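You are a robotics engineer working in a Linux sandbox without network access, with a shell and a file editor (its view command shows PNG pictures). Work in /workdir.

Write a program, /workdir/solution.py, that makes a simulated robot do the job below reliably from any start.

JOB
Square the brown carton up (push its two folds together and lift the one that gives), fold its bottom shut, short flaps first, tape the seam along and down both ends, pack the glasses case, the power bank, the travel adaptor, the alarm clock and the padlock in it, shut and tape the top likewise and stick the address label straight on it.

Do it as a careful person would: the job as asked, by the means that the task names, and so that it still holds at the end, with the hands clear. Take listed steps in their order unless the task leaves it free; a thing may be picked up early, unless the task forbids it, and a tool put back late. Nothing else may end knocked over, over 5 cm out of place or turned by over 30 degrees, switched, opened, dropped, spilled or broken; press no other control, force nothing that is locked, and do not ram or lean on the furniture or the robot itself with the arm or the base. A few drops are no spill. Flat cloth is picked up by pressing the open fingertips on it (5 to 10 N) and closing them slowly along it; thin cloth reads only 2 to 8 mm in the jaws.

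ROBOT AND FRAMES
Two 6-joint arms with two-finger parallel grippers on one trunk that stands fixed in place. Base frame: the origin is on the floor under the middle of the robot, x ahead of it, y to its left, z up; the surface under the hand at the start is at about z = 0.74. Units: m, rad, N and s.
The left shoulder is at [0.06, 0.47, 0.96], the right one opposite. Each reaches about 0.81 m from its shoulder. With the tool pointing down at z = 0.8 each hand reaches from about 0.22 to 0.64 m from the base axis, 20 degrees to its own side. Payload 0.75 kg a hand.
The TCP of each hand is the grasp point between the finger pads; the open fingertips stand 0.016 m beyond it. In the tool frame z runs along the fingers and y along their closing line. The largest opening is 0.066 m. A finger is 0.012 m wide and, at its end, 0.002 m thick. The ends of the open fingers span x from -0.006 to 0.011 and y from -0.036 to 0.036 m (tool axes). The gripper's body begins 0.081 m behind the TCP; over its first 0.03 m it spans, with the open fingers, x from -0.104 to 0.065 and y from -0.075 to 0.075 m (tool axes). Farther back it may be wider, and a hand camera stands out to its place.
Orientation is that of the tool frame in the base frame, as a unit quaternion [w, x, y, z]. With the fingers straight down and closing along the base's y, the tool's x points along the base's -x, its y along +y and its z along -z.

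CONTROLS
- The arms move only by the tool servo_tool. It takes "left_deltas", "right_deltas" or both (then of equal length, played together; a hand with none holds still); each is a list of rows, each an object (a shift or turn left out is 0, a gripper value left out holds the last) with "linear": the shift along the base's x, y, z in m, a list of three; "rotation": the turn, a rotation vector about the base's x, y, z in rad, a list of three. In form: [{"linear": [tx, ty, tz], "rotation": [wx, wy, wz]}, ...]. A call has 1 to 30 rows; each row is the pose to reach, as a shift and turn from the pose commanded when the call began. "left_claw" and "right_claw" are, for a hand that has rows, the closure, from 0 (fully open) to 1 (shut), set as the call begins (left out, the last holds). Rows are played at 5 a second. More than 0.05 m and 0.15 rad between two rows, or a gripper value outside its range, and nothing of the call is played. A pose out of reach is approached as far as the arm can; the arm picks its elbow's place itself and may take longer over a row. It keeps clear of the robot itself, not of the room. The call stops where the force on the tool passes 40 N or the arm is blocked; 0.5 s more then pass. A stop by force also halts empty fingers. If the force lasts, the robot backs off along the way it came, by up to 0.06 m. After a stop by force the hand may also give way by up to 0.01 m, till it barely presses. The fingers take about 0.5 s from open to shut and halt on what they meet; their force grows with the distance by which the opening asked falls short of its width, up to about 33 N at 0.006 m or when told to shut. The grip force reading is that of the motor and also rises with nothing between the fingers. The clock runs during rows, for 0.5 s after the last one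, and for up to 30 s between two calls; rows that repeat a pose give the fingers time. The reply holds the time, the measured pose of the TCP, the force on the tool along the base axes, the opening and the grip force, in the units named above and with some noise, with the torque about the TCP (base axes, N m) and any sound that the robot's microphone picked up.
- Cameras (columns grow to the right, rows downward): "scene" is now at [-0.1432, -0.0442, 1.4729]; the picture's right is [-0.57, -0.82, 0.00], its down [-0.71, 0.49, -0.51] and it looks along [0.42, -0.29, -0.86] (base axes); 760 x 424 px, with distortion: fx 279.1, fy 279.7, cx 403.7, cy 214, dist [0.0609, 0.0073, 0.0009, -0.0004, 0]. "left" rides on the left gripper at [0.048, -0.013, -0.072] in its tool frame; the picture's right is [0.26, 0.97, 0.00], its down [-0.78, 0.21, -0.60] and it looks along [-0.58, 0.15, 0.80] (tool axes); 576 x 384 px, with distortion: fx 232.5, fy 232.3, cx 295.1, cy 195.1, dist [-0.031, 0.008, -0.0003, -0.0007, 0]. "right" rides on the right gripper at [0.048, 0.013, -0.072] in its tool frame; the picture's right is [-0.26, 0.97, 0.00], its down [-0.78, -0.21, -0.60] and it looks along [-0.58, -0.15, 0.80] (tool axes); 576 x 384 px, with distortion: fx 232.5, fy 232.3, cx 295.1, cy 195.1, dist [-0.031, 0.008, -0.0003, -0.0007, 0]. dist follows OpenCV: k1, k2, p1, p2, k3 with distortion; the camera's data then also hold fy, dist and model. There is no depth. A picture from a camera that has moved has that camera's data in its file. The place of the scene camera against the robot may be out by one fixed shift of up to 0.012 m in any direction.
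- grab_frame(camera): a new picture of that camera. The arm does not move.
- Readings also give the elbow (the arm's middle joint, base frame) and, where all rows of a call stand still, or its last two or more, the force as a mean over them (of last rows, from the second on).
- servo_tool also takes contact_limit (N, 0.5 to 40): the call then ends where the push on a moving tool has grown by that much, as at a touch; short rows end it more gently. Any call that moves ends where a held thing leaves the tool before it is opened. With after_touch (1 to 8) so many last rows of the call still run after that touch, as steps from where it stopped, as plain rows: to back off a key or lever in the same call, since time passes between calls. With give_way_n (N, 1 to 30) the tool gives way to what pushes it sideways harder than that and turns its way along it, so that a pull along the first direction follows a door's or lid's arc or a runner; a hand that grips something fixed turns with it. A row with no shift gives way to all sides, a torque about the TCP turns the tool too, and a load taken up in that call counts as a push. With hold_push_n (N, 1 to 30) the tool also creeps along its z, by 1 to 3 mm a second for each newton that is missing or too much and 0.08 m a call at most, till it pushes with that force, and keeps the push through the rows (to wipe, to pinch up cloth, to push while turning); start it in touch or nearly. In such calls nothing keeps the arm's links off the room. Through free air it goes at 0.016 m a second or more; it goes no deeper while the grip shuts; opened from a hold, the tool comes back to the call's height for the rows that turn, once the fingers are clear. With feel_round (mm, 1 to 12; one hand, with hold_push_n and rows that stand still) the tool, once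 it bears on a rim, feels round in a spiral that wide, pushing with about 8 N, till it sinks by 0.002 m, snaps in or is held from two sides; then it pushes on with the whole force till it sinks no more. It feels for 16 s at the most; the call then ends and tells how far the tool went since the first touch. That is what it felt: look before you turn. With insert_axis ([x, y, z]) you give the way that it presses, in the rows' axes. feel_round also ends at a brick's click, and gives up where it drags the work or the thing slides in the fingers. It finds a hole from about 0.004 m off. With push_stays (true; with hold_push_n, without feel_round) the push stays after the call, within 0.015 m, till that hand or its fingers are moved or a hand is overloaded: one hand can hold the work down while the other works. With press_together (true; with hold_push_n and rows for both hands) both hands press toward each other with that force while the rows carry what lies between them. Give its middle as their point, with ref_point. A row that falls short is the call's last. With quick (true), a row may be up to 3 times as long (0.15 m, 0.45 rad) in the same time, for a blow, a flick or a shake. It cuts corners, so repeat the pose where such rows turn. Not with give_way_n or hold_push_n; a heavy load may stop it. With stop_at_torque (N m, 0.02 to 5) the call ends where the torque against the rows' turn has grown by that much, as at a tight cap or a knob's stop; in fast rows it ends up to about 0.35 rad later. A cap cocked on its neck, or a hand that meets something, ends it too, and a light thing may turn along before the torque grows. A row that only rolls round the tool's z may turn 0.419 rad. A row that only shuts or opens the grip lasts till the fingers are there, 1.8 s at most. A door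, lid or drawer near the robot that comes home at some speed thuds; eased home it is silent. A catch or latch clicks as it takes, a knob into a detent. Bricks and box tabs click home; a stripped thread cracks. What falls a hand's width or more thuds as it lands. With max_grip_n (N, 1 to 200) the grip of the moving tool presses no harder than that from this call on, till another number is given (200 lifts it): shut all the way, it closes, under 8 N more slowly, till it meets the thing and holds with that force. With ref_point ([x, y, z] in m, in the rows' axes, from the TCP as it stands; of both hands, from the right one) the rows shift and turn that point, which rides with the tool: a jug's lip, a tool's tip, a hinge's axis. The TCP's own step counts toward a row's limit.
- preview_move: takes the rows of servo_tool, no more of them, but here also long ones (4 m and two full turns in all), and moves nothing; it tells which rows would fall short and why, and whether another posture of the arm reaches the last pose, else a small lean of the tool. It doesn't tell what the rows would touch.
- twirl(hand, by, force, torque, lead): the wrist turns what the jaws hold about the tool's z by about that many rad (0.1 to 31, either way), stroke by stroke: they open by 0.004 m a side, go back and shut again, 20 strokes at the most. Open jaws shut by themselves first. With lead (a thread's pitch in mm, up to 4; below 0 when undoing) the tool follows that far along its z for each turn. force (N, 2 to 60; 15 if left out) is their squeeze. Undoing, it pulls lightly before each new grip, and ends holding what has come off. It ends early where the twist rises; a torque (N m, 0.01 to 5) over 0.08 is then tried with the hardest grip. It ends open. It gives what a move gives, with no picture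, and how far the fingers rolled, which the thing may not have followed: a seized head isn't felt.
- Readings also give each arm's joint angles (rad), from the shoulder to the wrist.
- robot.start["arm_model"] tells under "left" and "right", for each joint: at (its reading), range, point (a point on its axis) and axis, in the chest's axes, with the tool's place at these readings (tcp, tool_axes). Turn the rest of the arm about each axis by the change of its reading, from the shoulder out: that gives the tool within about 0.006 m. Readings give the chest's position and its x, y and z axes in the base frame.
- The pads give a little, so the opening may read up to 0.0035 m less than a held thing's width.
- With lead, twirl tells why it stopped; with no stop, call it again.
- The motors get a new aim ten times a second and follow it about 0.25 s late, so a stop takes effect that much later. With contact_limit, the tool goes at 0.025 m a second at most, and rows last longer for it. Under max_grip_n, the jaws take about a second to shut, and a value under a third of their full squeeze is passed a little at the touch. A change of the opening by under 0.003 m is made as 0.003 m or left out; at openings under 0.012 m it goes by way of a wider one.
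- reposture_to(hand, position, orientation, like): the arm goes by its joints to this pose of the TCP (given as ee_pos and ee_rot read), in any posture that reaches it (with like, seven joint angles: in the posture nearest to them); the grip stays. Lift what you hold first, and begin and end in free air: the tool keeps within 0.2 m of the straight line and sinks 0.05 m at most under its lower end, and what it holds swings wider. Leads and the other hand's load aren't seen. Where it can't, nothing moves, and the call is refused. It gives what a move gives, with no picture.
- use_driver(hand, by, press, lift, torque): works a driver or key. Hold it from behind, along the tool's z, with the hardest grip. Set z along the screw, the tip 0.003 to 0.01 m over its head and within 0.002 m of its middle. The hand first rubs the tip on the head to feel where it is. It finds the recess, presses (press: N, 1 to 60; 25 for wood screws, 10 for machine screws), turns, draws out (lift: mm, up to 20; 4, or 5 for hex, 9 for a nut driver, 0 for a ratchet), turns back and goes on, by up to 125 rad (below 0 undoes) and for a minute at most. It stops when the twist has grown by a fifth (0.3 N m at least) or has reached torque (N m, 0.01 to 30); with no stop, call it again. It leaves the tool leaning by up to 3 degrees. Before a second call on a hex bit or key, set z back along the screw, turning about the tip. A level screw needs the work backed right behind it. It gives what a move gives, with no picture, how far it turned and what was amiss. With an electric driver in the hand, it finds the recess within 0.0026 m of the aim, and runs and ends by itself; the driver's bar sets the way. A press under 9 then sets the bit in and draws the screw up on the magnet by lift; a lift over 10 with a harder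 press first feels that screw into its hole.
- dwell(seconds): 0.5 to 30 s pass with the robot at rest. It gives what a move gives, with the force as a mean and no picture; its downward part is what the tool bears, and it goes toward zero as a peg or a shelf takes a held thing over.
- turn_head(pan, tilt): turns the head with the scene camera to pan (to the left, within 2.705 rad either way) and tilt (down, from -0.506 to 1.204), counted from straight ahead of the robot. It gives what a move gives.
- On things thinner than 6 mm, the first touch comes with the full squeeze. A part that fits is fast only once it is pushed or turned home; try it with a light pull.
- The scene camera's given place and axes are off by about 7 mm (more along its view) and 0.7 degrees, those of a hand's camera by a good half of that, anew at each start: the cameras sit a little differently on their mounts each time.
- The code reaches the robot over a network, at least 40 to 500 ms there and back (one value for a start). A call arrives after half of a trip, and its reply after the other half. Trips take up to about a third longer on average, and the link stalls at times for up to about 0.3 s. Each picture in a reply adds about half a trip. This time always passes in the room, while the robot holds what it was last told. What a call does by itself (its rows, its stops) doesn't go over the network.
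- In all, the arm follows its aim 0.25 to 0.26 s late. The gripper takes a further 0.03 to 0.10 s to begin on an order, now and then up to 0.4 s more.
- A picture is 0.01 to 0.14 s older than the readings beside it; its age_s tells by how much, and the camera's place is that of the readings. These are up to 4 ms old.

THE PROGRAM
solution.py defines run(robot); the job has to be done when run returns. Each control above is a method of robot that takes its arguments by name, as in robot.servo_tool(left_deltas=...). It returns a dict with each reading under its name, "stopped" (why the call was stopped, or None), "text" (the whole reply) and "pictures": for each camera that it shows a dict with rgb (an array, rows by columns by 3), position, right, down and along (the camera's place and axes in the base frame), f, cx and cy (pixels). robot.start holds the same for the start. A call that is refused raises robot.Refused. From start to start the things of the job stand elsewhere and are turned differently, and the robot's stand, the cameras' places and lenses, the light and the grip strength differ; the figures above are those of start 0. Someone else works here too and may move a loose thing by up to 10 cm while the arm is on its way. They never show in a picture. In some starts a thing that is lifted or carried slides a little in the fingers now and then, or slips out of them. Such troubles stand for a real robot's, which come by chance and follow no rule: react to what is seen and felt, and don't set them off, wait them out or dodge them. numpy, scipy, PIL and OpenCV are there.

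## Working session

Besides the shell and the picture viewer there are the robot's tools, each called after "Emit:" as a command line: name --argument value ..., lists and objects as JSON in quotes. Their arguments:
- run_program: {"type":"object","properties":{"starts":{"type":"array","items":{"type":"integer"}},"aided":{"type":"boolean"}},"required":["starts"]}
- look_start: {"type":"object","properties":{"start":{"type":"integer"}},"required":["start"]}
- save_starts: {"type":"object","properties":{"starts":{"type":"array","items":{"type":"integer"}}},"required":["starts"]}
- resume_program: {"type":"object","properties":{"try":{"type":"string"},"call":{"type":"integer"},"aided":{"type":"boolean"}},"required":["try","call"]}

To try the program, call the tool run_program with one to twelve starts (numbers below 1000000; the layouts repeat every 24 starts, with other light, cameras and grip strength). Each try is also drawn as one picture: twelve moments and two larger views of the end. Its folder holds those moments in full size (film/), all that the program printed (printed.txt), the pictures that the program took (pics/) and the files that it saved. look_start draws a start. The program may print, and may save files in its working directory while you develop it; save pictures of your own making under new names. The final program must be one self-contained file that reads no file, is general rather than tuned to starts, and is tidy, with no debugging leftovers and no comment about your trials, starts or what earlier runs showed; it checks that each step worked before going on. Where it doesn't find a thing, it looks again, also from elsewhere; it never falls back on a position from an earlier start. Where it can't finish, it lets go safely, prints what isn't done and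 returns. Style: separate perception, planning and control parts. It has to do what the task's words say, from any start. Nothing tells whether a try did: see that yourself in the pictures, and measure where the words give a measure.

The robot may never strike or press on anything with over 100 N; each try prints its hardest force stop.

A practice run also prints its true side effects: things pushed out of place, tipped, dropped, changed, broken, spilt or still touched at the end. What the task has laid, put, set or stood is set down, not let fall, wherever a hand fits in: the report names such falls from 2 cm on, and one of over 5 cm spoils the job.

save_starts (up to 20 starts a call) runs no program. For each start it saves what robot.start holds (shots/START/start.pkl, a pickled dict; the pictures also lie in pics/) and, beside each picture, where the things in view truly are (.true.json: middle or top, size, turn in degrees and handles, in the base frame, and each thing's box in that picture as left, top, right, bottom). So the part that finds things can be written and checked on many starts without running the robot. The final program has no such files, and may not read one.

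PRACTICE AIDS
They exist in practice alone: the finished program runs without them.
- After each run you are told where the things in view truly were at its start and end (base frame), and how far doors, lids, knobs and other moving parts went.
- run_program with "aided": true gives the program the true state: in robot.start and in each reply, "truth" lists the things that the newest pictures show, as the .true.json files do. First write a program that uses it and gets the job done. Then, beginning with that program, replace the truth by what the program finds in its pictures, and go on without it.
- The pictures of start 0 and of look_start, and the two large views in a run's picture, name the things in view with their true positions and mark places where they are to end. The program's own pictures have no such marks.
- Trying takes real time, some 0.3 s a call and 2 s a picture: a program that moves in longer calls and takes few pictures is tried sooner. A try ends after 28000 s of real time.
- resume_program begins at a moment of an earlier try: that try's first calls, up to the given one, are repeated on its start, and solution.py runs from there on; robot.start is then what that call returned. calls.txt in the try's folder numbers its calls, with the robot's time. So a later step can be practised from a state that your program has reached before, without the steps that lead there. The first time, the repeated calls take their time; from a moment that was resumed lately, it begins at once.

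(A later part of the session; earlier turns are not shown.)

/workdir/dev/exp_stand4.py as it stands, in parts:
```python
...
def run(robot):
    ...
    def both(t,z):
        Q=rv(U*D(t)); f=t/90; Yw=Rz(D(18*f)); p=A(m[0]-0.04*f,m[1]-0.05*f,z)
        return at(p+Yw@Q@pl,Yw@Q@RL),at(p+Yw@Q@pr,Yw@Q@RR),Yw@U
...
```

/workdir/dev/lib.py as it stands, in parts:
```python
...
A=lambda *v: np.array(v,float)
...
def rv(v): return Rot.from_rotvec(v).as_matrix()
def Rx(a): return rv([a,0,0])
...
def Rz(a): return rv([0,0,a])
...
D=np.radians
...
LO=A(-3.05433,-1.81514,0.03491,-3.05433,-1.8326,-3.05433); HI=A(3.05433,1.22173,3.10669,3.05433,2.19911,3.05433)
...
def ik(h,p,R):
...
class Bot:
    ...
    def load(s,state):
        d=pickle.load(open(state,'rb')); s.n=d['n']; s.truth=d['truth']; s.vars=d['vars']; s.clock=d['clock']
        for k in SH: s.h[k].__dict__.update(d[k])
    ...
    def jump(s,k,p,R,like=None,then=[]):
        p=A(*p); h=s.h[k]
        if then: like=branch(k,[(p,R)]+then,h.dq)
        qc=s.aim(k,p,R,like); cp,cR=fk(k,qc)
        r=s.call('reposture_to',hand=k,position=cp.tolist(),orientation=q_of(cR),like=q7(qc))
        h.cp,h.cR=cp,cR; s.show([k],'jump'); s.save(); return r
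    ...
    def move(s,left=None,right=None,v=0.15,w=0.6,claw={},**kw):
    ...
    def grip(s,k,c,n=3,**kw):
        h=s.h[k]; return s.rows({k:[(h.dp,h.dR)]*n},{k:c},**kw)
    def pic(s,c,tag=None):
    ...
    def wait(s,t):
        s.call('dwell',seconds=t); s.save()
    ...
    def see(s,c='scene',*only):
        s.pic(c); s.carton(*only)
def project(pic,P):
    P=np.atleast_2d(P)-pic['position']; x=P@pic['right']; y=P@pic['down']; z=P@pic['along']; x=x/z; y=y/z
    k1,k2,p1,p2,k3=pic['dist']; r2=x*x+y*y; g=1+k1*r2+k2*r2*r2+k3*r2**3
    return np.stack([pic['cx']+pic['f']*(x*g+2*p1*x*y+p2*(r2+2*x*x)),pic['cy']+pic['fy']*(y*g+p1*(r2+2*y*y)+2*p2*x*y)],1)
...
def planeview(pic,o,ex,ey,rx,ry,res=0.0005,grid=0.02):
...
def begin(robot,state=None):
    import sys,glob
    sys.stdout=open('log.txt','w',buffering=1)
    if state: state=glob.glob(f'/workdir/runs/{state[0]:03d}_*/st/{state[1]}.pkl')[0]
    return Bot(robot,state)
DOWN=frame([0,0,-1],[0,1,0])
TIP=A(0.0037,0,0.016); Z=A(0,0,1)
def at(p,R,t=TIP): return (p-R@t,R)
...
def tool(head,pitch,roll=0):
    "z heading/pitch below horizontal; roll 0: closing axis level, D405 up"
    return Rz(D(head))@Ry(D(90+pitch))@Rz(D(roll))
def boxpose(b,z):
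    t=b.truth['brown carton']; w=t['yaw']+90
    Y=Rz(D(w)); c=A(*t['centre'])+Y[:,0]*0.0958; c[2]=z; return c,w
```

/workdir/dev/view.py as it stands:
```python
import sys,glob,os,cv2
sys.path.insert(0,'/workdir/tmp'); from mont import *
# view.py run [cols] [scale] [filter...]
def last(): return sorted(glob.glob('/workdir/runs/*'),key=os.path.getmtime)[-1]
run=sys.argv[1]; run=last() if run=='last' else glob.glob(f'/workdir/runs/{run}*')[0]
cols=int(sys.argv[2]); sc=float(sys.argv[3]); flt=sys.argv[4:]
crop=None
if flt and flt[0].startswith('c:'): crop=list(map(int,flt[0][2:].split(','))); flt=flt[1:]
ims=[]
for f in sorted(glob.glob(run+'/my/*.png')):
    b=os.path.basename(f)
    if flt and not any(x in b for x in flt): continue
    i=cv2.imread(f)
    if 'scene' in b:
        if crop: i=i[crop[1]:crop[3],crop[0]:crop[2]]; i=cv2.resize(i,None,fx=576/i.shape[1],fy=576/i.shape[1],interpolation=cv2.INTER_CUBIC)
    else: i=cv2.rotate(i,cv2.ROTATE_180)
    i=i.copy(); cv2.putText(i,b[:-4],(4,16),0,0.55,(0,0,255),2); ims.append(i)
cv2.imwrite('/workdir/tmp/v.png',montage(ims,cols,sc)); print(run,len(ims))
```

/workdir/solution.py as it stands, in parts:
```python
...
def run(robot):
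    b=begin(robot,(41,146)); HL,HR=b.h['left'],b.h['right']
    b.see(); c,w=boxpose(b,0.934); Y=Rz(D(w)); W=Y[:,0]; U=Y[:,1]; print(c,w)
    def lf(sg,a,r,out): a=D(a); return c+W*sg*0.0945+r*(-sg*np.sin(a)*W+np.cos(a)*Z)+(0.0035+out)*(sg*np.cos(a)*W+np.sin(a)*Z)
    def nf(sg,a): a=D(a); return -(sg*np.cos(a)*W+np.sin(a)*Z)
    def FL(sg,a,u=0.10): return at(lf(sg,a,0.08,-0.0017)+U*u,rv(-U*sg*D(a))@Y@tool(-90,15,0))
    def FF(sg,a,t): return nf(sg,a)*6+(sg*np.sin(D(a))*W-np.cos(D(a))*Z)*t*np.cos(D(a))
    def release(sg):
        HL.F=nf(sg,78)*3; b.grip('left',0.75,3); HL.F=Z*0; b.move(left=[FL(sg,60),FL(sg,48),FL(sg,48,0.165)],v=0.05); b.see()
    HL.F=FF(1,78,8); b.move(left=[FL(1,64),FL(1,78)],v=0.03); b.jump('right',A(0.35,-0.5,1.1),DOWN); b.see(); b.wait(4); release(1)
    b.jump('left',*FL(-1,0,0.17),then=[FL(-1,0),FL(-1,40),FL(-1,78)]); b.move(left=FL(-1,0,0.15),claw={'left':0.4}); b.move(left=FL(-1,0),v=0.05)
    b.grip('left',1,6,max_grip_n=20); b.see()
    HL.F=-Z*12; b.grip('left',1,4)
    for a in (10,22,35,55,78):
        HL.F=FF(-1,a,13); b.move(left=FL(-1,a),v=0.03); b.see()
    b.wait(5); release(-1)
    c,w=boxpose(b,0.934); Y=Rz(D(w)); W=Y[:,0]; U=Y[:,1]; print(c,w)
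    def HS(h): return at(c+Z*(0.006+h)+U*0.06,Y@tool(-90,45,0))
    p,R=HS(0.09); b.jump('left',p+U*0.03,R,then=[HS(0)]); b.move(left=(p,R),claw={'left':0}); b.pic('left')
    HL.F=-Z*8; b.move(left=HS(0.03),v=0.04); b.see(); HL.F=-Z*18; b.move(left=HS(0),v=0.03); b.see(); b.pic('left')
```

View /workdir/tmp/v.png

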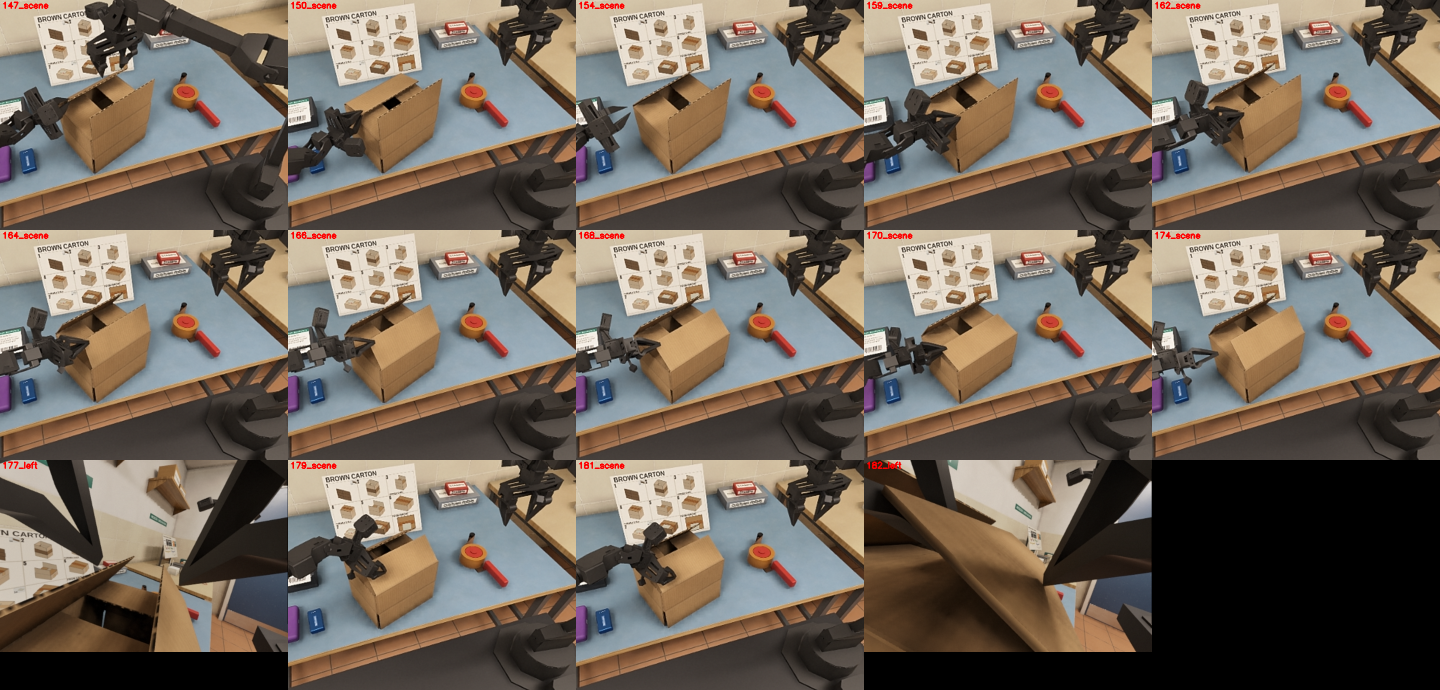

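```bash
cd /workdir; cp solution.py dev/exp_flap3.py
python3 - <<'E'
s=open('solution.py').read()
s=s[:s.index("    def release(")].replace('(41,146)','(43,170)')+'''    def FR(a,out=0): return at(lf(-1,a,0.06,out+0.003)-U*0.02,Y@tool(0,60,0))
    p,R=FR(78,0.05); b.jump('right',p+Z*0.04,R,then=[FR(90)]); b.move(right=[(p,R),FR(78)],v=0.06); HR.F=nf(-1,78)*5; b.grip('right',0,3); b.see()
    HL.F=Z*0; b.grip('left',0.75,3); b.move(left=FL(-1,78,0.17),v=0.05); b.see()
    HR.F=-Z*15; b.move(right=FR(90),v=0.015); b.see()
    c,w=boxpose(b,0.934); Y=Rz(D(w)); W=Y[:,0]; U=Y[:,1]; print(c,w)
    def HS(a,out=0): return at(lf(1,a,np.interp(a,(40,90),(0.075,0.0615)),out+0.003)+U*0.09-W*0.0335,Y@tool(-90,45,0))
    p,R=HS(37,0.025); b.jump('left',p+U*0.06+Z*0.02,R,then=[HS(90)]); b.move(left=(p,R),claw={'left':0}); b.move(left=HS(37),v=0.04); b.see()
    for a in (55,72,90):
        HL.F=nf(1,a)*6-Z*1.5; b.move(left=HS(a),v=0.04); b.see()
    HL.F=-Z*20; b.grip('left',0,6); HR.F=Z*0; b.move(right=(HR.dp+Z*0.1-W*0.05,None),v=0.06); b.see('scene'); b.pic('right')
    b.jump('right',A(0.4,-0.55,0.98),DOWN); b.see('right','gun'); b.see('scene','gun')
'''
open('solution.py','w').write(s)
E
BOX="dict(centre=[0.35,-0.211,0.886],yaw=-67)" dev/dry 2>&1 | tail -4
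```

```text
dry ok
```

Emit:
resume_program --try "043_start14" --call 170 --aided true

```text
start 14: the program ran to its end; ended at 280 s after 27 calls; force stops 0; side effects: post carton back bottom is still touched; post carton front bottom is still touched; picture: runs/044_start14/film.png
truly, at the start (base frame, m): brown carton middle [0.497, -0.145, 0.742], turned -90.0 degrees; glasses case middle [0.437, 0.213, 0.757], turned -2.0 degrees; brown carton inside top [0.455, -0.145, 0.841], turned -90.0 degrees; power bank middle [0.427, 0.128, 0.751], turned 3.0 degrees; travel adaptor middle [0.559, 0.03, 0.759], turned -88.0 degrees; alarm clock middle [0.487, 0.043, 0.752], turned -95.0 degrees; padlock middle [0.41, 0.307, 0.749], turned -45.0 degrees; address label middle [0.63, 0.168, 0.815], turned -90.0 degrees; brown carton left bottom flap middle [0.403, -0.117, 0.749], turned to 0.0 degrees (shut 90.0, open 0.0); brown carton front bottom flap middle [0.399, -0.145, 0.742], turned to 0.0 degrees (shut 90.0, open 0.0); label feeder middle [0.648, 0.168, 0.777], turned -90.0 degrees; brown carton left wall middle [0.497, -0.117, 0.749], turned to 2.0 degrees (shut 90.0, open 0.0); brown carton back bottom flap middle [0.399, -0.34, 0.752], turned to 0.0 degrees (shut 90.0, open 0.0); brown carton right bottom flap middle [0.403, -0.368, 0.745], turned to -0.0 degrees (shut 90.0, open 0.0)
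truly, at the end (base frame, m): brown carton middle [0.35, -0.211, 0.886], turned -67.0 degrees; glasses case middle [0.437, 0.213, 0.757], turned -2.0 degrees; brown carton inside top [0.442, -0.172, 0.929], turned -67.0 degrees; power bank middle [0.427, 0.129, 0.751], turned 3.0 degrees; travel adaptor middle [0.592, 0.328, 0.759], turned -90.0 degrees; alarm clock middle [0.5, 0.343, 0.752], turned -95.0 degrees; padlock middle [0.41, 0.307, 0.749], turned -45.0 degrees; address label middle [0.63, 0.168, 0.815], turned -90.0 degrees; brown carton left bottom flap middle [0.411, -0.1, 0.931], turned to 90.0 degrees (shut 90.0, open 0.0); brown carton left wall middle [0.392, -0.055, 0.886], turned to 90.0 degrees (shut 90.0, open 0.0); brown carton front bottom flap middle [0.396, -0.191, 0.934], turned to 90.2 degrees (shut 90.0, open 0.0); brown carton back bottom flap middle [0.488, -0.152, 0.934], turned to 90.2 degrees (shut 90.0, open 0.0); brown carton back wall middle [0.533, -0.133, 0.886], turned to 90.0 degrees (shut 90.0, open 0.0); brown carton left top flap middle [0.392, -0.055, 0.793], turned to -0.0 degrees (shut 90.0, open 0.0); brown carton right bottom flap middle [0.472, -0.243, 0.931], turned to 90.0 degrees (shut 90.0, open 0.0); brown carton front top flap middle [0.353, -0.21, 0.789], turned to 3.8 degrees (shut 90.0, open 0.0)
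truly, parts that move: brown carton left bottom flap turns from 90 (shut) to 0 (open) degrees: 0 at the start, 0 to 90 on the way, 90 at the end; brown carton front bottom flap turns from 90 (shut) to 0 (open) degrees: 0 at the start, -0.7 to 90.2 on the way, 90.2 at the end; brown carton left wall turns from 90 (shut) to 0 (open) degrees: 2 at the start, 2 to 90.2 on the way, 90 at the end; brown carton back bottom flap turns from 90 (shut) to 0 (open) degrees: 0 at the start, 0 to 90.2 on the way, 90.2 at the end; brown carton right bottom flap turns from 90 (shut) to 0 (open) degrees: -0 at the start, -0 to 90 on the way, 90 at the end; brown carton back wall turns from 90 (shut) to 0 (open) degrees: 92 at the start, 89.8 to 92 on the way, 90 at the end; brown carton left top flap turns from 90 (shut) to 0 (open) degrees: -0 at the start, -0 to -0 on the way, -0 at the end; brown carton right wall turns from 90 (shut) to 0 (open) degrees: 88 at the start, 88 to 90.2 on the way, 90 at the end
```

```bash
cd /workdir; dev/log 32 ' T |STOP' | cut -c1-220; python3 dev/view.py last 4 0.6 c:250,40,650,360
```

```text
/workdir/runs/044_start14/
 T back=89.9 backB=37.4 frontB=77.7 frontT=4.4 left=90.1 leftB=89.1 rightB=89.2 | carton [0.35, -0.211, 0.886] yaw -67.0 tilt 90
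 T back=89.8 backB=37.4 frontB=77.9 left=90.2 leftB=89.1 right=90.2 rightB=89.2 | carton [0.35, -0.211, 0.886] yaw -67.0 tilt 90
 T back=89.8 backB=37.4 frontB=77.1 left=90.2 leftB=89.1 right=90.2 rightB=89.2 | carton [0.35, -0.211, 0.886] yaw -67.0 tilt 90
 T back=89.8 backB=37.4 frontB=90.2 left=90.2 leftB=90 right=90.2 rightB=90 | carton [0.351, -0.211, 0.886] yaw -67.0 tilt 90
 T back=89.8 backB=39.2 frontB=90.2 frontT=3.5 left=90.2 leftB=90 right=90.2 rightB=90 | carton [0.351, -0.211, 0.886] yaw -67.0 tilt 90
 T back=89.9 backB=62.1 frontB=90.2 frontT=3.5 left=90.1 leftB=90 right=90.1 rightB=90 | carton [0.351, -0.211, 0.886] yaw -67.0 tilt 90
 T back=89.9 backB=76.6 frontB=90.2 frontT=3.5 left=90.1 leftB=90 right=90.1 rightB=90 | carton [0.351, -0.211, 0.886] yaw -67.0 tilt 90
 T back=89.9 backB=90.2 frontB=90.2 left=90.1 leftB=90 right=90.1 rightB=90 | carton [0.351, -0.211, 0.886] yaw -67.0 tilt 90
 T back=90 backB=90.2 frontB=90.2 frontT=3.8 left=90 leftB=90 rightB=90 | carton [0.35, -0.211, 0.886] yaw -67.0 tilt 90
 T back=90 backB=90.2 frontB=90.2 frontT=3.8 left=90 leftB=90 rightB=90 | carton [0.35, -0.211, 0.886] yaw -67.0 tilt 90
 T back=90 backB=90.2 frontB=90.2 frontT=3.8 left=90 leftB=90 rightB=90 | carton [0.35, -0.211, 0.886] yaw -67.0 tilt 90
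/workdir/runs/044_start14 12
```

View /workdir/tmp/v.png

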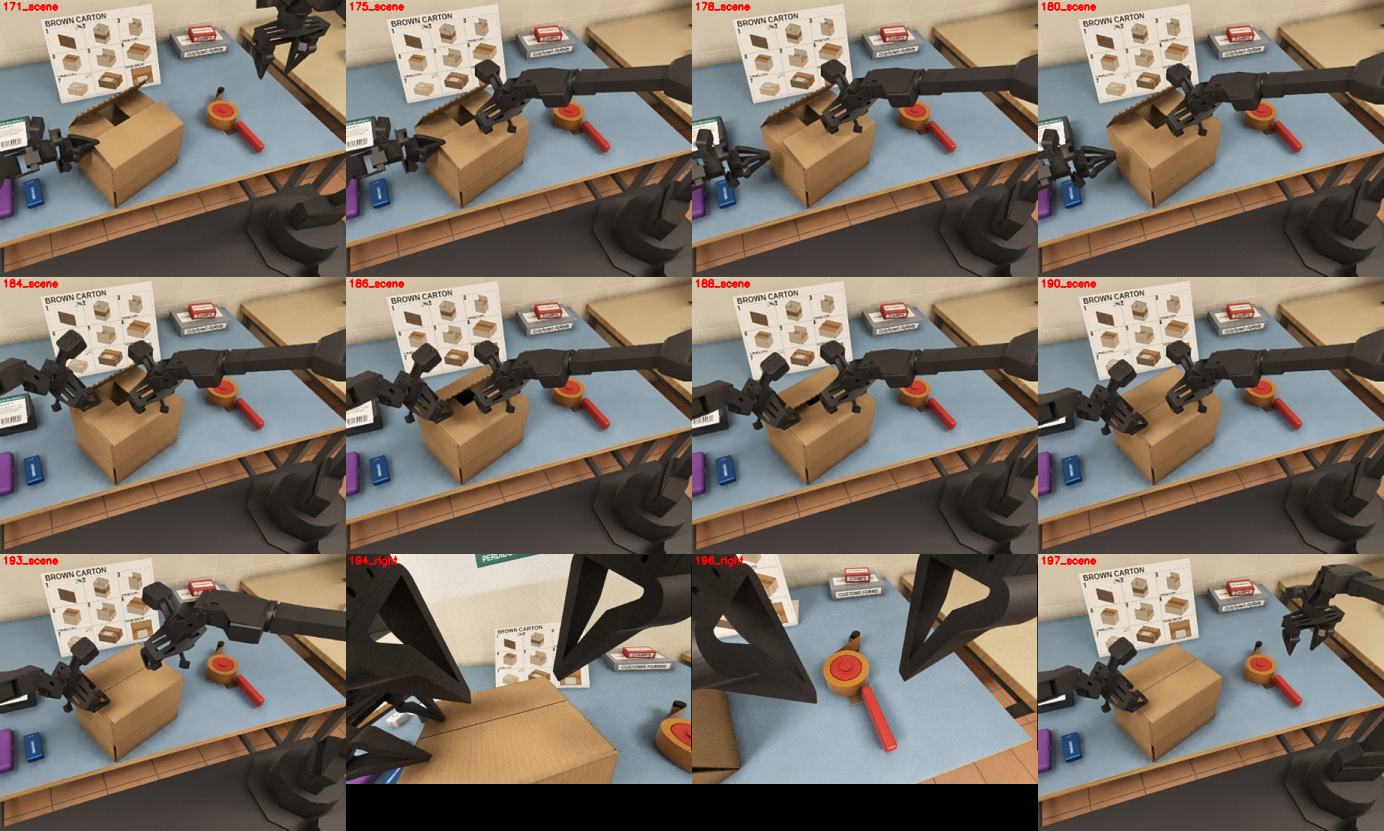

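```bash
cd /workdir; cp solution.py dev/exp_flap4.py
python3 - <<'E'
import pickle,glob,json
for f in ('196_right','197_scene'):
    d=pickle.load(open(f'runs/044_start14/my/{f}.pkl','rb')); print([t['name'].replace('brown carton','') for t in d['truth']])
d=pickle.load(open('runs/044_start14/st/197.pkl','rb')); print([ (k,v) for k,v in d['truth'].items() if 'tape' in k])
for s in range(24):
  for f in glob.glob(f'shots/{s}/pics/*.true.json'):
    t=json.load(open(f)); t=t if isinstance(t,list) else t['things']
    g=[x for x in t if 'tape' in x['name']]
    if g: print(s,[{k:v for k,v in x.items() if k not in('box','tilt','foot_top_z','name')} for x in g]); break
E
```

```text
['', 'glasses case', ' inside', 'power bank', 'travel adaptor', 'alarm clock', 'padlock', 'address label', ' left bottom flap', ' left wall', ' front bottom flap', ' back bottom flap', ' back wall', ' left top flap', ' right bottom flap', ' front top flap']
['', 'glasses case', ' inside', 'power bank', 'travel adaptor', 'alarm clock', 'padlock', 'address label', ' left bottom flap', ' left wall', ' front bottom flap', ' back bottom flap', ' back wall', ' left top flap', ' right bottom flap', ' front top flap']
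[('red tape gun', {'name': 'red tape gun', 'centre': [0.511, -0.57, 0.769], 'size': [0.307, 0.125, 0.058], 'yaw': 5.0, 'tilt': 0, 'foot_top_z': [0.74, 0.798], 'handles': [[0.419, -0.596, 0.769]], 'n': 115})]
```

```bash
cd /workdir; python3 - <<'E'
import sys; sys.path.insert(0,'dev')
from lib import *
d=pickle.load(open('runs/044_start14/my/196_right.pkl','rb'))['pic']
Y=Rz(D(5)); o=A(0.511,-0.57,0.769)
ims=[planeview(d,o+Z*dz,Y[:,0],-Y[:,1],(-0.17,0.17),(-0.08,0.08),0.0004) for dz in (0.025,-0.025)]
cv2.imwrite('tmp/v.png',np.vstack(ims))
E
```

```text
(no output)
```

View /workdir/tmp/v.png

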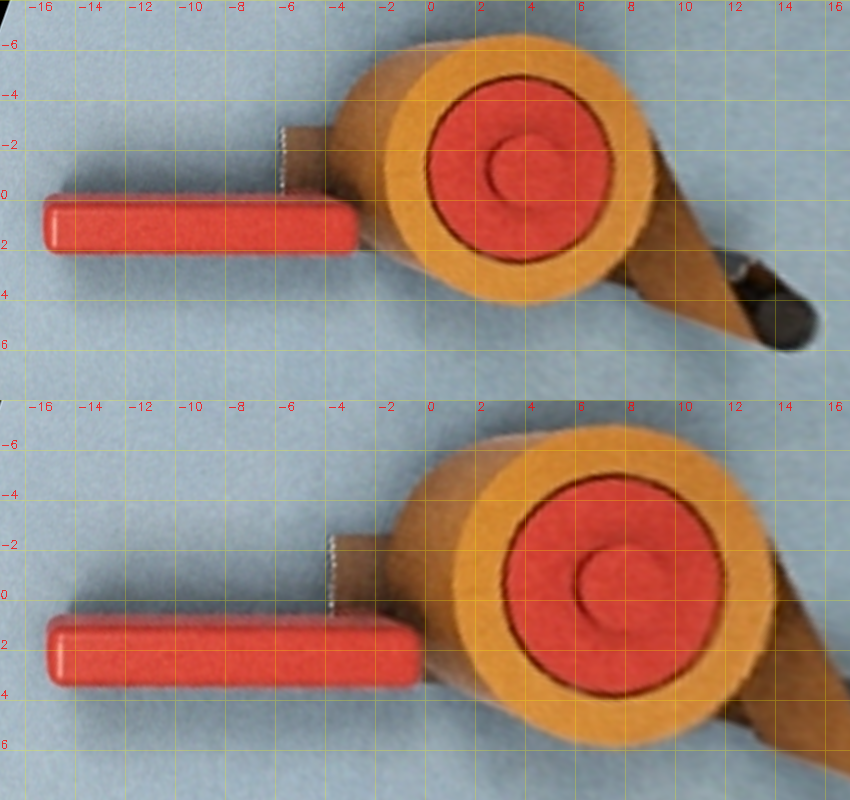

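```bash
cd /workdir; cat > dev/gun.py <<'E'
from lib import *
RHO=A(0.143,-0.048,0)
class Gun:
    def __init__(s,g=A(-0.05,-0.017,-0.007),lean=10): s.g=g; s.R=tool(0,90-lean,0)
    def hand(s,pt,Q,ref=RHO): return (pt+Q@(s.g-ref),Q@s.R)
def Qt(Y,th):
    W,U=Y[:,0],Y[:,1]; x=np.sin(D(th))*U-np.cos(D(th))*Z; return np.column_stack([x,np.cross(-W,x),-W])
def drawgun(pic,p,R,G):
    im=np.ascontiguousarray(pic['rgb'][:,:,::-1]); Q=R@G.R.T; P=p-Q@G.g; t=np.linspace(0,2*np.pi,60)
    def poly(L,c): cv2.polylines(im,[np.int32(project(pic,P+np.array(L)@Q.T)*16)],True,c,1,cv2.LINE_AA,4)
    for c,r in(((0.040,0.011),0.053),((0.143,-0.048),0.012)):
        poly([(c[0]+r*np.cos(a),c[1]+r*np.sin(a),0.026) for a in t],(0,255,0))
    return im
E
cat > solution.py <<'E'
import sys; sys.path.insert(0,'/workdir/dev')
from gun import *
def run(robot):
    b=begin(robot,(44,197)); HL,HR=b.h['left'],b.h['right']
    c=A(0.4385,-0.1735,0.936); Y=Rz(D(23)); W=Y[:,0]; U=Y[:,1]
    G=Gun(); P0=A(0.511,-0.57,0.769); Q0=Rz(D(5))
    def shot():
        pic=b.pic('right'); cv2.imwrite(f'my/{b.n:03d}_right.png',drawgun(pic,HR.p,HR.R,G))
    piv=A(0.143,-0.058,-0.028); pv=P0+Q0@piv
    roll=[G.hand(pv,Q0@Rx(D(a)),piv) for a in (0,15,30,48)]
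    up=G.hand(pv+Z*0.12,Q0@Rx(D(70)),piv)
    p,R=roll[0]; b.jump('right',p+Z*0.08,R,then=roll+[up]); b.move(right=(p,R),claw={'right':0.3},v=0.06); b.grip('right',1,5,max_grip_n=200); shot()
    b.move(right=roll[1:],w=0.35); shot(); HR.load=(0.37,G.R.T@(A(0.03,0,0)-G.g)); b.move(right=up,v=0.06,w=0.3); shot(); b.see()
    def T(u,z,th): return G.hand(c+U*u+Z*z,Qt(Y,th))
    path=[T(-0.137,-0.05,5),T(-0.137,0.012,0),T(-0.05,0.012,-15),T(0.137,0.012,-50),T(0.137,-0.05,-58),T(0.137,-0.05,-25)]
    b.jump('right',*T(-0.2,0.0,5),then=path); shot(); b.see()
    b.move(right=T(-0.16,-0.05,5),v=0.05); shot(); b.see()
E
dev/dry 2>&1 | tail -4
```

```text
no clean branch right -8.007001905895178
dry ok
```

```bash
cd /workdir; cat > tmp/an.py <<'E'
import sys; sys.path.insert(0,'dev')
from gun import *
import lib
c=A(0.4385,-0.1735,0.936); Y=Rz(D(23)); W=Y[:,0]; U=Y[:,1]
lib.LO[3:]=-9; lib.HI[3:]=9
for lean in(10,35):
  G=Gun(lean=lean); print('lean',lean)
  for u,z,th in((-0.137,-0.05,5),(-0.137,0.012,0),(-0.05,0.012,-15),(0.05,0.012,-30),(0.137,0.012,-50),(0.137,-0.05,-58),(0.137,-0.05,-25)):
    print(u,z,th,[np.degrees(q).round(0) for q in ik('right',*G.hand(c+U*u+Z*z,Qt(Y,th)))])
E
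python3 tmp/an.py
```

```text
lean 10
-0.137 -0.05 5 [array([ 10.,  -7., 128., 146.,  25.,  34.]), array([  10.,   -7.,  128.,  -34.,  -25., -146.])]
-0.137 0.012 0 [array([ 14., -13., 120., 130.,  11.,  48.]), array([  14.,  -13.,  120.,  -50.,  -11., -132.])]
-0.05 0.012 -15 [array([  44.,  -10.,  117., -106.,   24.,  -84.]), array([ 44., -10., 117.,  74., -24.,  96.])]
0.05 0.012 -30 [array([  67.,    7.,  101.,  -94.,   48., -105.]), array([ 67.,   7., 101.,  86., -48.,  75.])]
0.137 0.012 -50 [array([  80.,   31.,   72.,  -89.,   64., -129.]), array([ 80.,  31.,  72.,  91., -64.,  51.])]
0.137 -0.05 -58 [array([  81.,   41.,   72.,  -94.,   66., -126.]), array([ 81.,  41.,  72.,  86., -66.,  54.])]
0.137 -0.05 -25 [array([ 73.,  19.,  94., -96.,  54., -93.]), array([ 73.,  19.,  94.,  84., -54.,  87.])]
lean 35
-0.137 -0.05 5 [array([ 10.,  -7., 111.,  33.,  25., 146.]), array([  10.,   -7.,  111., -147.,  -25.,  -34.])]
-0.137 0.012 0 [array([ 15.,  -9., 101.,  12.,  34., 166.]), array([  15.,   -9.,  101., -168.,  -34.,  -14.])]
-0.05 0.012 -15 [array([  45.,   -5.,   97.,  -40.,   44., -147.]), array([ 45.,  -5.,  97., 140., -44.,  33.])]
0.05 0.012 -30 [array([  67.,   14.,   77.,  -58.,   67., -138.]), array([ 67.,  14.,  77., 122., -67.,  42.])]
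0.137 0.012 -50 [array([  80.,   57.,   15.,  -68.,   93., -164.]), array([ 80.,  57.,  15., 112., -93.,  16.])]
0.137 -0.05 -58 [array([  82.,   63.,   21.,  -72.,   91., -159.]), array([ 82.,  63.,  21., 108., -91.,  21.])]
0.137 -0.05 -25 [array([  73.,   24.,   72.,  -58.,   67., -127.]), array([ 73.,  24.,  72., 122., -67.,  53.])]
```

```bash
cd /workdir
cat > dev/steps.py <<'E'
from gun import *
def close(b,ztop,pose=None):
    HL,HR=b.h['left'],b.h['right']; S={}
    def look():
        b.see(); c,w=pose(b) if pose else boxpose(b,ztop); Y=Rz(D(w)); S.update(c=c,Y=Y,W=Y[:,0],U=Y[:,1]); print(c,w); return c,Y,Y[:,0],Y[:,1]
    c,Y,W,U=look()
    def flap(sg,a,r,out=0):
        a=D(a); return c+U*sg*0.1215-Z*0.004+r*(-sg*np.sin(a)*U+np.cos(a)*Z)+(0.0035+out)*(sg*np.cos(a)*U+np.sin(a)*Z)
    def ns(sg,a): a=D(a); return -(sg*np.cos(a)*U+np.sin(a)*Z)
    def PL(a,out=0): return at(flap(1,a,0.06,out+0.003),Y@tool(-90,np.interp(a,(0,90),(40,52)),0))
    RR=Y@tool(0,76,0); sy=np.sign(RR[:,1]@U)
    def PR(a,out=0): return at(flap(-1,a,np.interp(a,(0,50,90),(0.072,0.075,0.087)),out)-W*0.005,RR,TIP+A(0,-sy*0.0335,0))
    p,R=PL(0,0.07); b.jump('left',p,R,then=[PL(95)]); p,R=PR(0,0.02)
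    b.jump('right',A(HR.dp[0],HR.dp[1],ztop+0.19),Y@tool(30,40,0)); b.jump('right',p+Z*0.06,R,then=[PR(95)]); b.move(right=(p,R))
    b.move(left=PL(0),right=PR(0),v=0.05)
    for a in (8,20,34,48,62,80,96):
        al=min(1.5*a,100); HL.F=ns(1,al)*5; HR.F=ns(-1,a)*(4.5 if a<90 else 6); b.move(left=PL(al),right=PR(a),v=0.05)
    b.see(); b.pic('right')
    HL.F=Z*0; b.move(left=[(HL.dp+Z*0.05+U*0.04,None),(HL.dp+Z*0.09+U*0.11,None)],claw={'left':0.4},v=0.08)
    c,Y,W,U=look()
    def lf(sg,a,r,out): a=D(a); return c+W*sg*0.0945+r*(-sg*np.sin(a)*W+np.cos(a)*Z)+(0.0035+out)*(sg*np.cos(a)*W+np.sin(a)*Z)
    def nf(sg,a): a=D(a); return -(sg*np.cos(a)*W+np.sin(a)*Z)
    def FL(sg,a,u=0.10): return at(lf(sg,a,0.08,-0.0017)+U*u,rv(-U*sg*D(a))@Y@tool(-90,15,0))
    def FF(sg,a,t): return nf(sg,a)*6+(sg*np.sin(D(a))*W-np.cos(D(a))*Z)*t*np.cos(D(a))
    def pinch(sg):
        b.jump('left',*FL(sg,0,0.165),then=[FL(sg,0),FL(sg,40),FL(sg,78)]); b.move(left=FL(sg,0,0.15),claw={'left':0.4}); b.move(left=FL(sg,0),v=0.05)
        b.grip('left',1,6,max_grip_n=20)
    pinch(1)
    for a in (10,22,35,48): HL.F=FF(1,a,9); b.move(left=FL(1,a),v=0.03)
    HR.F=Z*0; b.move(right=[(HR.dp+Z*0.05,None),(HR.dp+Z*0.14-W*0.03,None),(HR.dp+Z*0.14-W*0.03-U*0.1,None)],v=0.08); b.see()
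    HL.F=FF(1,78,8); b.move(left=[FL(1,64),FL(1,78)],v=0.03); b.wait(4)
    HL.F=nf(1,78)*3; b.grip('left',0.75,3); HL.F=Z*0; b.move(left=[FL(1,60),FL(1,45),FL(1,45,0.165)],v=0.05); c,Y,W,U=look()
    pinch(-1); HL.F=-Z*12; b.grip('left',1,4)
    for a in (10,22,35,55,78): HL.F=FF(-1,a,13); b.move(left=FL(-1,a),v=0.03)
    c,Y,W,U=look()
    def FR(a,out=0): return at(lf(-1,a,0.06,out+0.003)-U*0.02,Y@tool(0,60,0))
    p,R=FR(78,0.05); b.jump('right',p+Z*0.04,R,then=[FR(90)]); b.move(right=[(p,R),FR(78)],v=0.06); HR.F=nf(-1,78)*5; b.grip('right',0,3)
    HL.F=Z*0; b.grip('left',0.75,3); b.move(left=FL(-1,78,0.17),v=0.05)
    HR.F=-Z*15; b.move(right=FR(90),v=0.015); c,Y,W,U=look()
    def HS(a,out=0): return at(lf(1,a,np.interp(a,(40,90),(0.075,0.0615)),out+0.003)+U*0.09-W*0.0335,Y@tool(-90,45,0))
    p,R=HS(37,0.025); b.jump('left',p+U*0.06+Z*0.02,R,then=[HS(90)]); b.move(left=(p,R),claw={'left':0}); b.move(left=HS(37),v=0.04)
    for a in (55,72,90): HL.F=nf(1,a)*6-Z*1.5; b.move(left=HS(a),v=0.04)
    HL.F=-Z*20; b.grip('left',0,6); HR.F=Z*0; b.move(right=(HR.dp+Z*0.1-W*0.05,None),v=0.06); look()
    b.jump('right',A(0.4,-0.55,0.98),DOWN)
E
python3 - <<'E'
s=open('dev/exp_stand4.py').read()
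s=s.replace('from lib import','from steps import').replace('D(18*f)','D(6*f)').replace('m[0]-0.04*f,m[1]-0.05*f','m[0]-0.045*f,m[1]-0.07*f').replace('; b.see()','')
s+="    Y=Rz(D(8)); b.move(left=(HL.dp+U2*0.04,None),right=(HR.dp-U2*0.05-Y[:,0]*0.04,Y@tool(60,10,0))); close(b,0.934)\n"
open('solution.py','w').write(s)
E
BOX="dict(centre=[0.358,-0.2,0.886],yaw=-82)" dev/dry 2>&1 | tail -4
```

```text
  File "/workdir/dev/lib.py", line 61, in near
    if not s: raise ValueError(f'no ik {h} {p} {R[:,2]}')
              ^^^^^^^^^^^^^^^^^^^^^^^^^^^^^^^^^^^^^^^^^^^
ValueError: no ik left [ 0.4428 -0.1153  0.9623] [ 0.0887 -0.6312 -0.7705]
```

```bash
cd /workdir; sed -i 's/(0,90),(40,52)/(0,90),(35,45)/' dev/steps.py; sed -i 's/m\[1\]-0.07\*f/m[1]-0.06*f/' solution.py
BOX="dict(centre=[0.358,-0.19,0.886],yaw=-82)" dev/dry 2>&1 | tail -4
```

```text
dry ok
```

Emit:
resume_program --try "031_start14" --call 89 --aided true

```text
start 14: the program ran to its end; ended at 259 s after 74 calls; force stops 1, the hardest at 40 N; side effects: post carton is still touched; post carton left bottom is still touched; post carton front top is still touched; post carton does not stay where it was left; picture: runs/045_start14/film.png
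truly, at the start (base frame, m): brown carton middle [0.497, -0.145, 0.742], turned -90.0 degrees; glasses case middle [0.437, 0.213, 0.757], turned -2.0 degrees; brown carton inside top [0.455, -0.145, 0.841], turned -90.0 degrees; power bank middle [0.427, 0.128, 0.751], turned 3.0 degrees; travel adaptor middle [0.559, 0.03, 0.759], turned -88.0 degrees; alarm clock middle [0.487, 0.043, 0.752], turned -95.0 degrees; padlock middle [0.41, 0.307, 0.749], turned -45.0 degrees; address label middle [0.63, 0.168, 0.815], turned -90.0 degrees; brown carton left bottom flap middle [0.403, -0.117, 0.749], turned to 0.0 degrees (shut 90.0, open 0.0); brown carton front bottom flap middle [0.399, -0.145, 0.742], turned to 0.0 degrees (shut 90.0, open 0.0); label feeder middle [0.648, 0.168, 0.777], turned -90.0 degrees; brown carton left wall middle [0.497, -0.117, 0.749], turned to 2.0 degrees (shut 90.0, open 0.0); brown carton back bottom flap middle [0.399, -0.34, 0.752], turned to 0.0 degrees (shut 90.0, open 0.0); brown carton right bottom flap middle [0.403, -0.368, 0.745], turned to -0.0 degrees (shut 90.0, open 0.0)
truly, at the end (base frame, m): brown carton middle [0.239, -0.306, 0.887], turned -57.0 degrees; glasses case middle [0.437, 0.213, 0.757], turned -2.0 degrees; brown carton inside top [0.32, -0.25, 0.932], turned -57.0 degrees; power bank middle [0.432, 0.134, 0.751], turned 4.0 degrees; travel adaptor middle [0.545, 0.079, 0.759], turned -137.0 degrees; alarm clock middle [0.5, 0.343, 0.752], turned -95.0 degrees; padlock middle [0.41, 0.307, 0.749], turned -45.0 degrees; address label middle [0.63, 0.168, 0.815], turned -90.0 degrees; brown carton left bottom flap middle [0.275, -0.177, 0.906], turned to 119.0 degrees (shut 90.0, open 0.0); brown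 carton left wall middle [0.251, -0.142, 0.883], turned to 92.0 degrees (shut 90.0, open 0.0); brown carton back wall middle [0.401, -0.19, 0.892], turned to 88.0 degrees (shut 90.0, open 0.0); brown carton left top flap middle [0.255, -0.144, 0.79], turned to 0.0 degrees (shut 90.0, open 0.0); brown carton front bottom flap middle [0.233, -0.304, 0.984], turned to -1.5 degrees (shut 90.0, open 0.0); brown carton back bottom flap middle [0.424, -0.17, 0.978], turned to -41.8 degrees (shut 90.0, open 0.0); brown carton right bottom flap middle [0.362, -0.318, 0.963], turned to 58.9 degrees (shut 90.0, open 0.0); brown carton back top flap middle [0.407, -0.192, 0.795], turned to -0.9 degrees (shut 90.0, open 0.0)
truly, parts that move: brown carton left bottom flap turns from 90 (shut) to 0 (open) degrees: 0 at the start, 0 to 119 on the way, 119 at the end; brown carton front bottom flap turns from 90 (shut) to 0 (open) degrees: 0 at the start, -5.4 to 0.6 on the way, -1.5 at the end; brown carton left wall turns from 90 (shut) to 0 (open) degrees: 2 at the start, 2 to 135 on the way, 92 at the end; brown carton back bottom flap turns from 90 (shut) to 0 (open) degrees: 0 at the start, -79.5 to 24.4 on the way, -41.8 at the end; brown carton right bottom flap turns from 90 (shut) to 0 (open) degrees: -0 at the start, -0 to 98.5 on the way, 58.9 at the end; brown carton left top flap turns from 90 (shut) to 0 (open) degrees: 0 at the start, -0.1 to 0 on the way, 0 at the end; brown carton front top flap turns from 90 (shut) to 0 (open) degrees: 0 at the start, 0 to 10.7 on the way, 6 at the end; brown carton back wall turns from 90 (shut) to 0 (open) degrees: 178 at the start, 45 to 178 on the way, 88 at the end
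```

```bash
cd /workdir; dev/log 32 ' T |STOP|^\[0' | cut -c1-220; dev/log 1; python3 dev/view.py last 4 0.5 c:250,40,650,360
```

```text
/workdir/runs/045_start14/
 T back=90.5 left=89.5 right=89.5 | carton [0.35, -0.191, 0.886] yaw -82.0 tilt 90
[0.4449 -0.1777 0.934] 8.0
 T back=92 frontB=0.6 left=88 leftB=97.1 rightB=97 | carton [0.349, -0.182, 0.886] yaw -82.0 tilt 90
 T back=91.8 frontB=0.6 left=88.2 leftB=74.8 right=88.2 rightB=97.5 | carton [0.348, -0.181, 0.886] yaw -82.0 tilt 90
[0.4429 -0.1677 0.934] 8.0
 T back=92.1 backB=17.5 left=87.9 leftB=76.5 right=87.9 rightB=98.4 | carton [0.337, -0.183, 0.885] yaw -76.0 tilt 90
[134 t=209.4] l p=[0.462 -0.044 1.015] err=[10.6 -59. 17.4] rerr=[-1.3 -10.6 1.3] f=[1.5 -1.1 0.6] op=0.0146 g=2.6 STOP stopped in row 4 (left hand): the held thing left the tool; the commanded pose is now the measured o
 T back=91.9 backB=20.7 frontB=-0.7 left=88.1 leftB=79.2 right=88.1 rightB=88.4 | carton [0.334, -0.192, 0.885] yaw -76.0 tilt 90
[0.427 -0.1688 0.934] 14.0
 T back=87 backB=-79.2 backT=-1.5 frontB=-1.5 left=93 leftB=54.7 right=93 rightB=58.8 | carton [0.238, -0.306, 0.889] yaw -57.0 tilt 88
[0.3183 -0.2538 0.934] 33.0
 T back=88.5 backB=-41.8 frontB=-1.7 left=91.5 leftB=54.6 right=91.5 rightB=77.5 | carton [0.24, -0.307, 0.884] yaw -57.0 tilt 88
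[0.3203 -0.2548 0.934] 33.0
 T back=88 backB=-41.8 backT=-1 frontB=-1.5 left=92 leftB=116.6 rightB=58.9 | carton [0.239, -0.307, 0.885] yaw -57.0 tilt 88
[0.3193 -0.2548 0.934] 33.0
/workdir/runs/045_start14/
[163 t=259.3] jump r p=[0.4 -0.55 0.981] err=[0.5 -0.2 0.5] rerr=[-0. -0. 0.2] f=[-6.6 1.7 -2.3] op=0.066 g=0.1
/workdir/runs/045_start14 9
```

View /workdir/tmp/v.png

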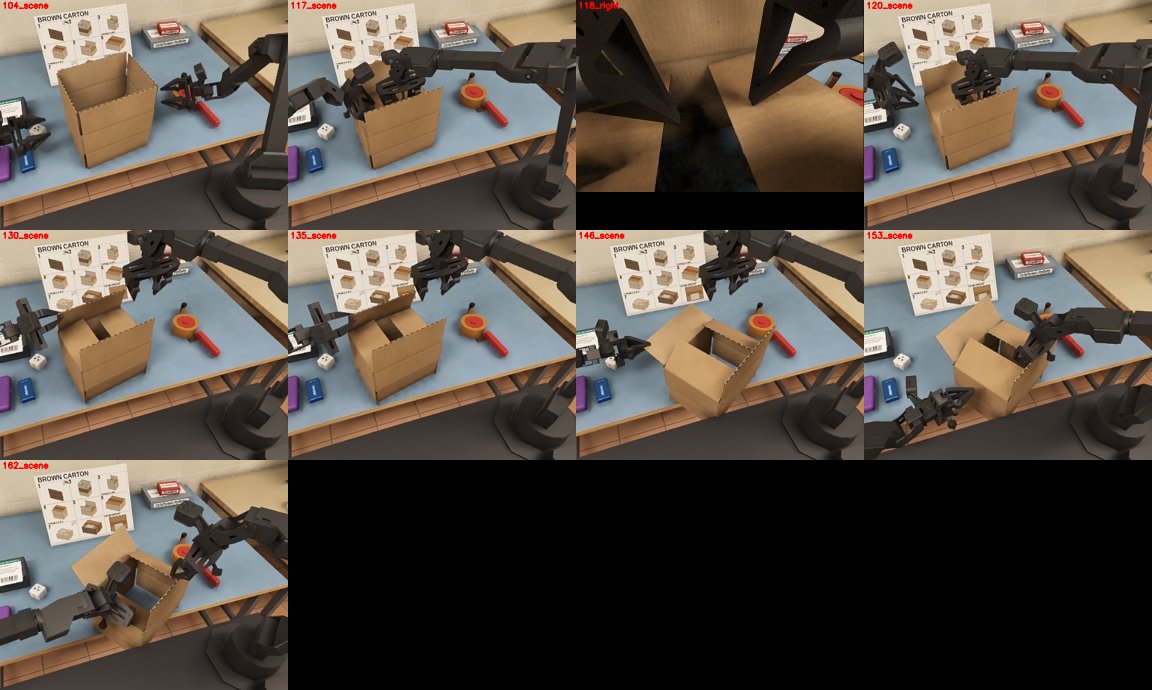

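```bash
cd /workdir
sed -i 's/Y\[:,0\]\*0.0958/Y[:,0]*0.0995/' dev/lib.py
python3 - <<'E'
s=open('/workdir/dev/steps.py').read()
i=s.index("    def flap("); j=s.index("    def lf(")
s=s[:i]+'''    def flap(sg,a,r,out=0):
        a=D(a); return c+U*sg*0.1267-Z*0.0035+r*(-sg*np.sin(a)*U+np.cos(a)*Z)+(0.0018+out)*(sg*np.cos(a)*U+np.sin(a)*Z)
    def ns(sg,a): a=D(a); return -(sg*np.cos(a)*U+np.sin(a)*Z)
    def P(sg,a,out=0): return at(flap(sg,a,0.06,out+0.003),Y@tool(-90*sg,np.interp(a,(0,90,125),(35,45,53)),0))
    b.jump('left',*P(1,0,0.04),then=[P(1,122)]); b.jump('right',*P(-1,0,0.04),then=[P(-1,122)])
    b.move(left=P(1,0),right=P(-1,0),v=0.05)
    for a in (8,20,40,60,80,100,122):
        HL.F=ns(1,a)*6; HR.F=ns(-1,a)*6; b.move(left=P(1,a),right=P(-1,a),v=0.05)
    b.wait(5); b.see(); HL.F=HR.F=Z*0
    b.move(left=[P(1,95),P(1,70),P(1,70,0.03)],right=[P(-1,95),P(-1,70),P(-1,70,0.03)],v=0.06)
    b.move(left=(HL.dp+Z*0.03+U*0.11,None),right=(HR.dp+Z*0.08,None),claw={'left':0.4},v=0.08)
    c,Y,W,U=look()
    def FK(h): return at(c-W*0.005+Z*(h-0.0017),Y@tool(0,76,0))
    b.jump('right',*FK(0.11),then=[FK(0)]); b.move(right=FK(0.045),v=0.06); b.pic('right'); HR.F=-Z*5; b.move(right=FK(-0.008),v=0.03); b.pic('right')
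    c,Y,W,U=look()
'''+s[j:]
s=s.replace("W*sg*0.0945","W*sg*0.0995").replace("(0.0035+out)*(sg*np.cos(a)*W","(0.0018+out)*(sg*np.cos(a)*W").replace("(0.075,0.0615)","(0.075,0.066)").replace("U*u,rv","U*(u+0.003),rv")
open('/workdir/dev/steps.py','w').write(s)
E
cat > solution.py <<'E'
import sys; sys.path.insert(0,'/workdir/dev')
from steps import *
def run(robot):
    b=begin(robot,(45,104)); close(b,0.9345)
E
BOX="dict(centre=[0.35,-0.191,0.886],yaw=-82)" dev/dry 2>&1 | tail -4
```

```text
dry ok
```

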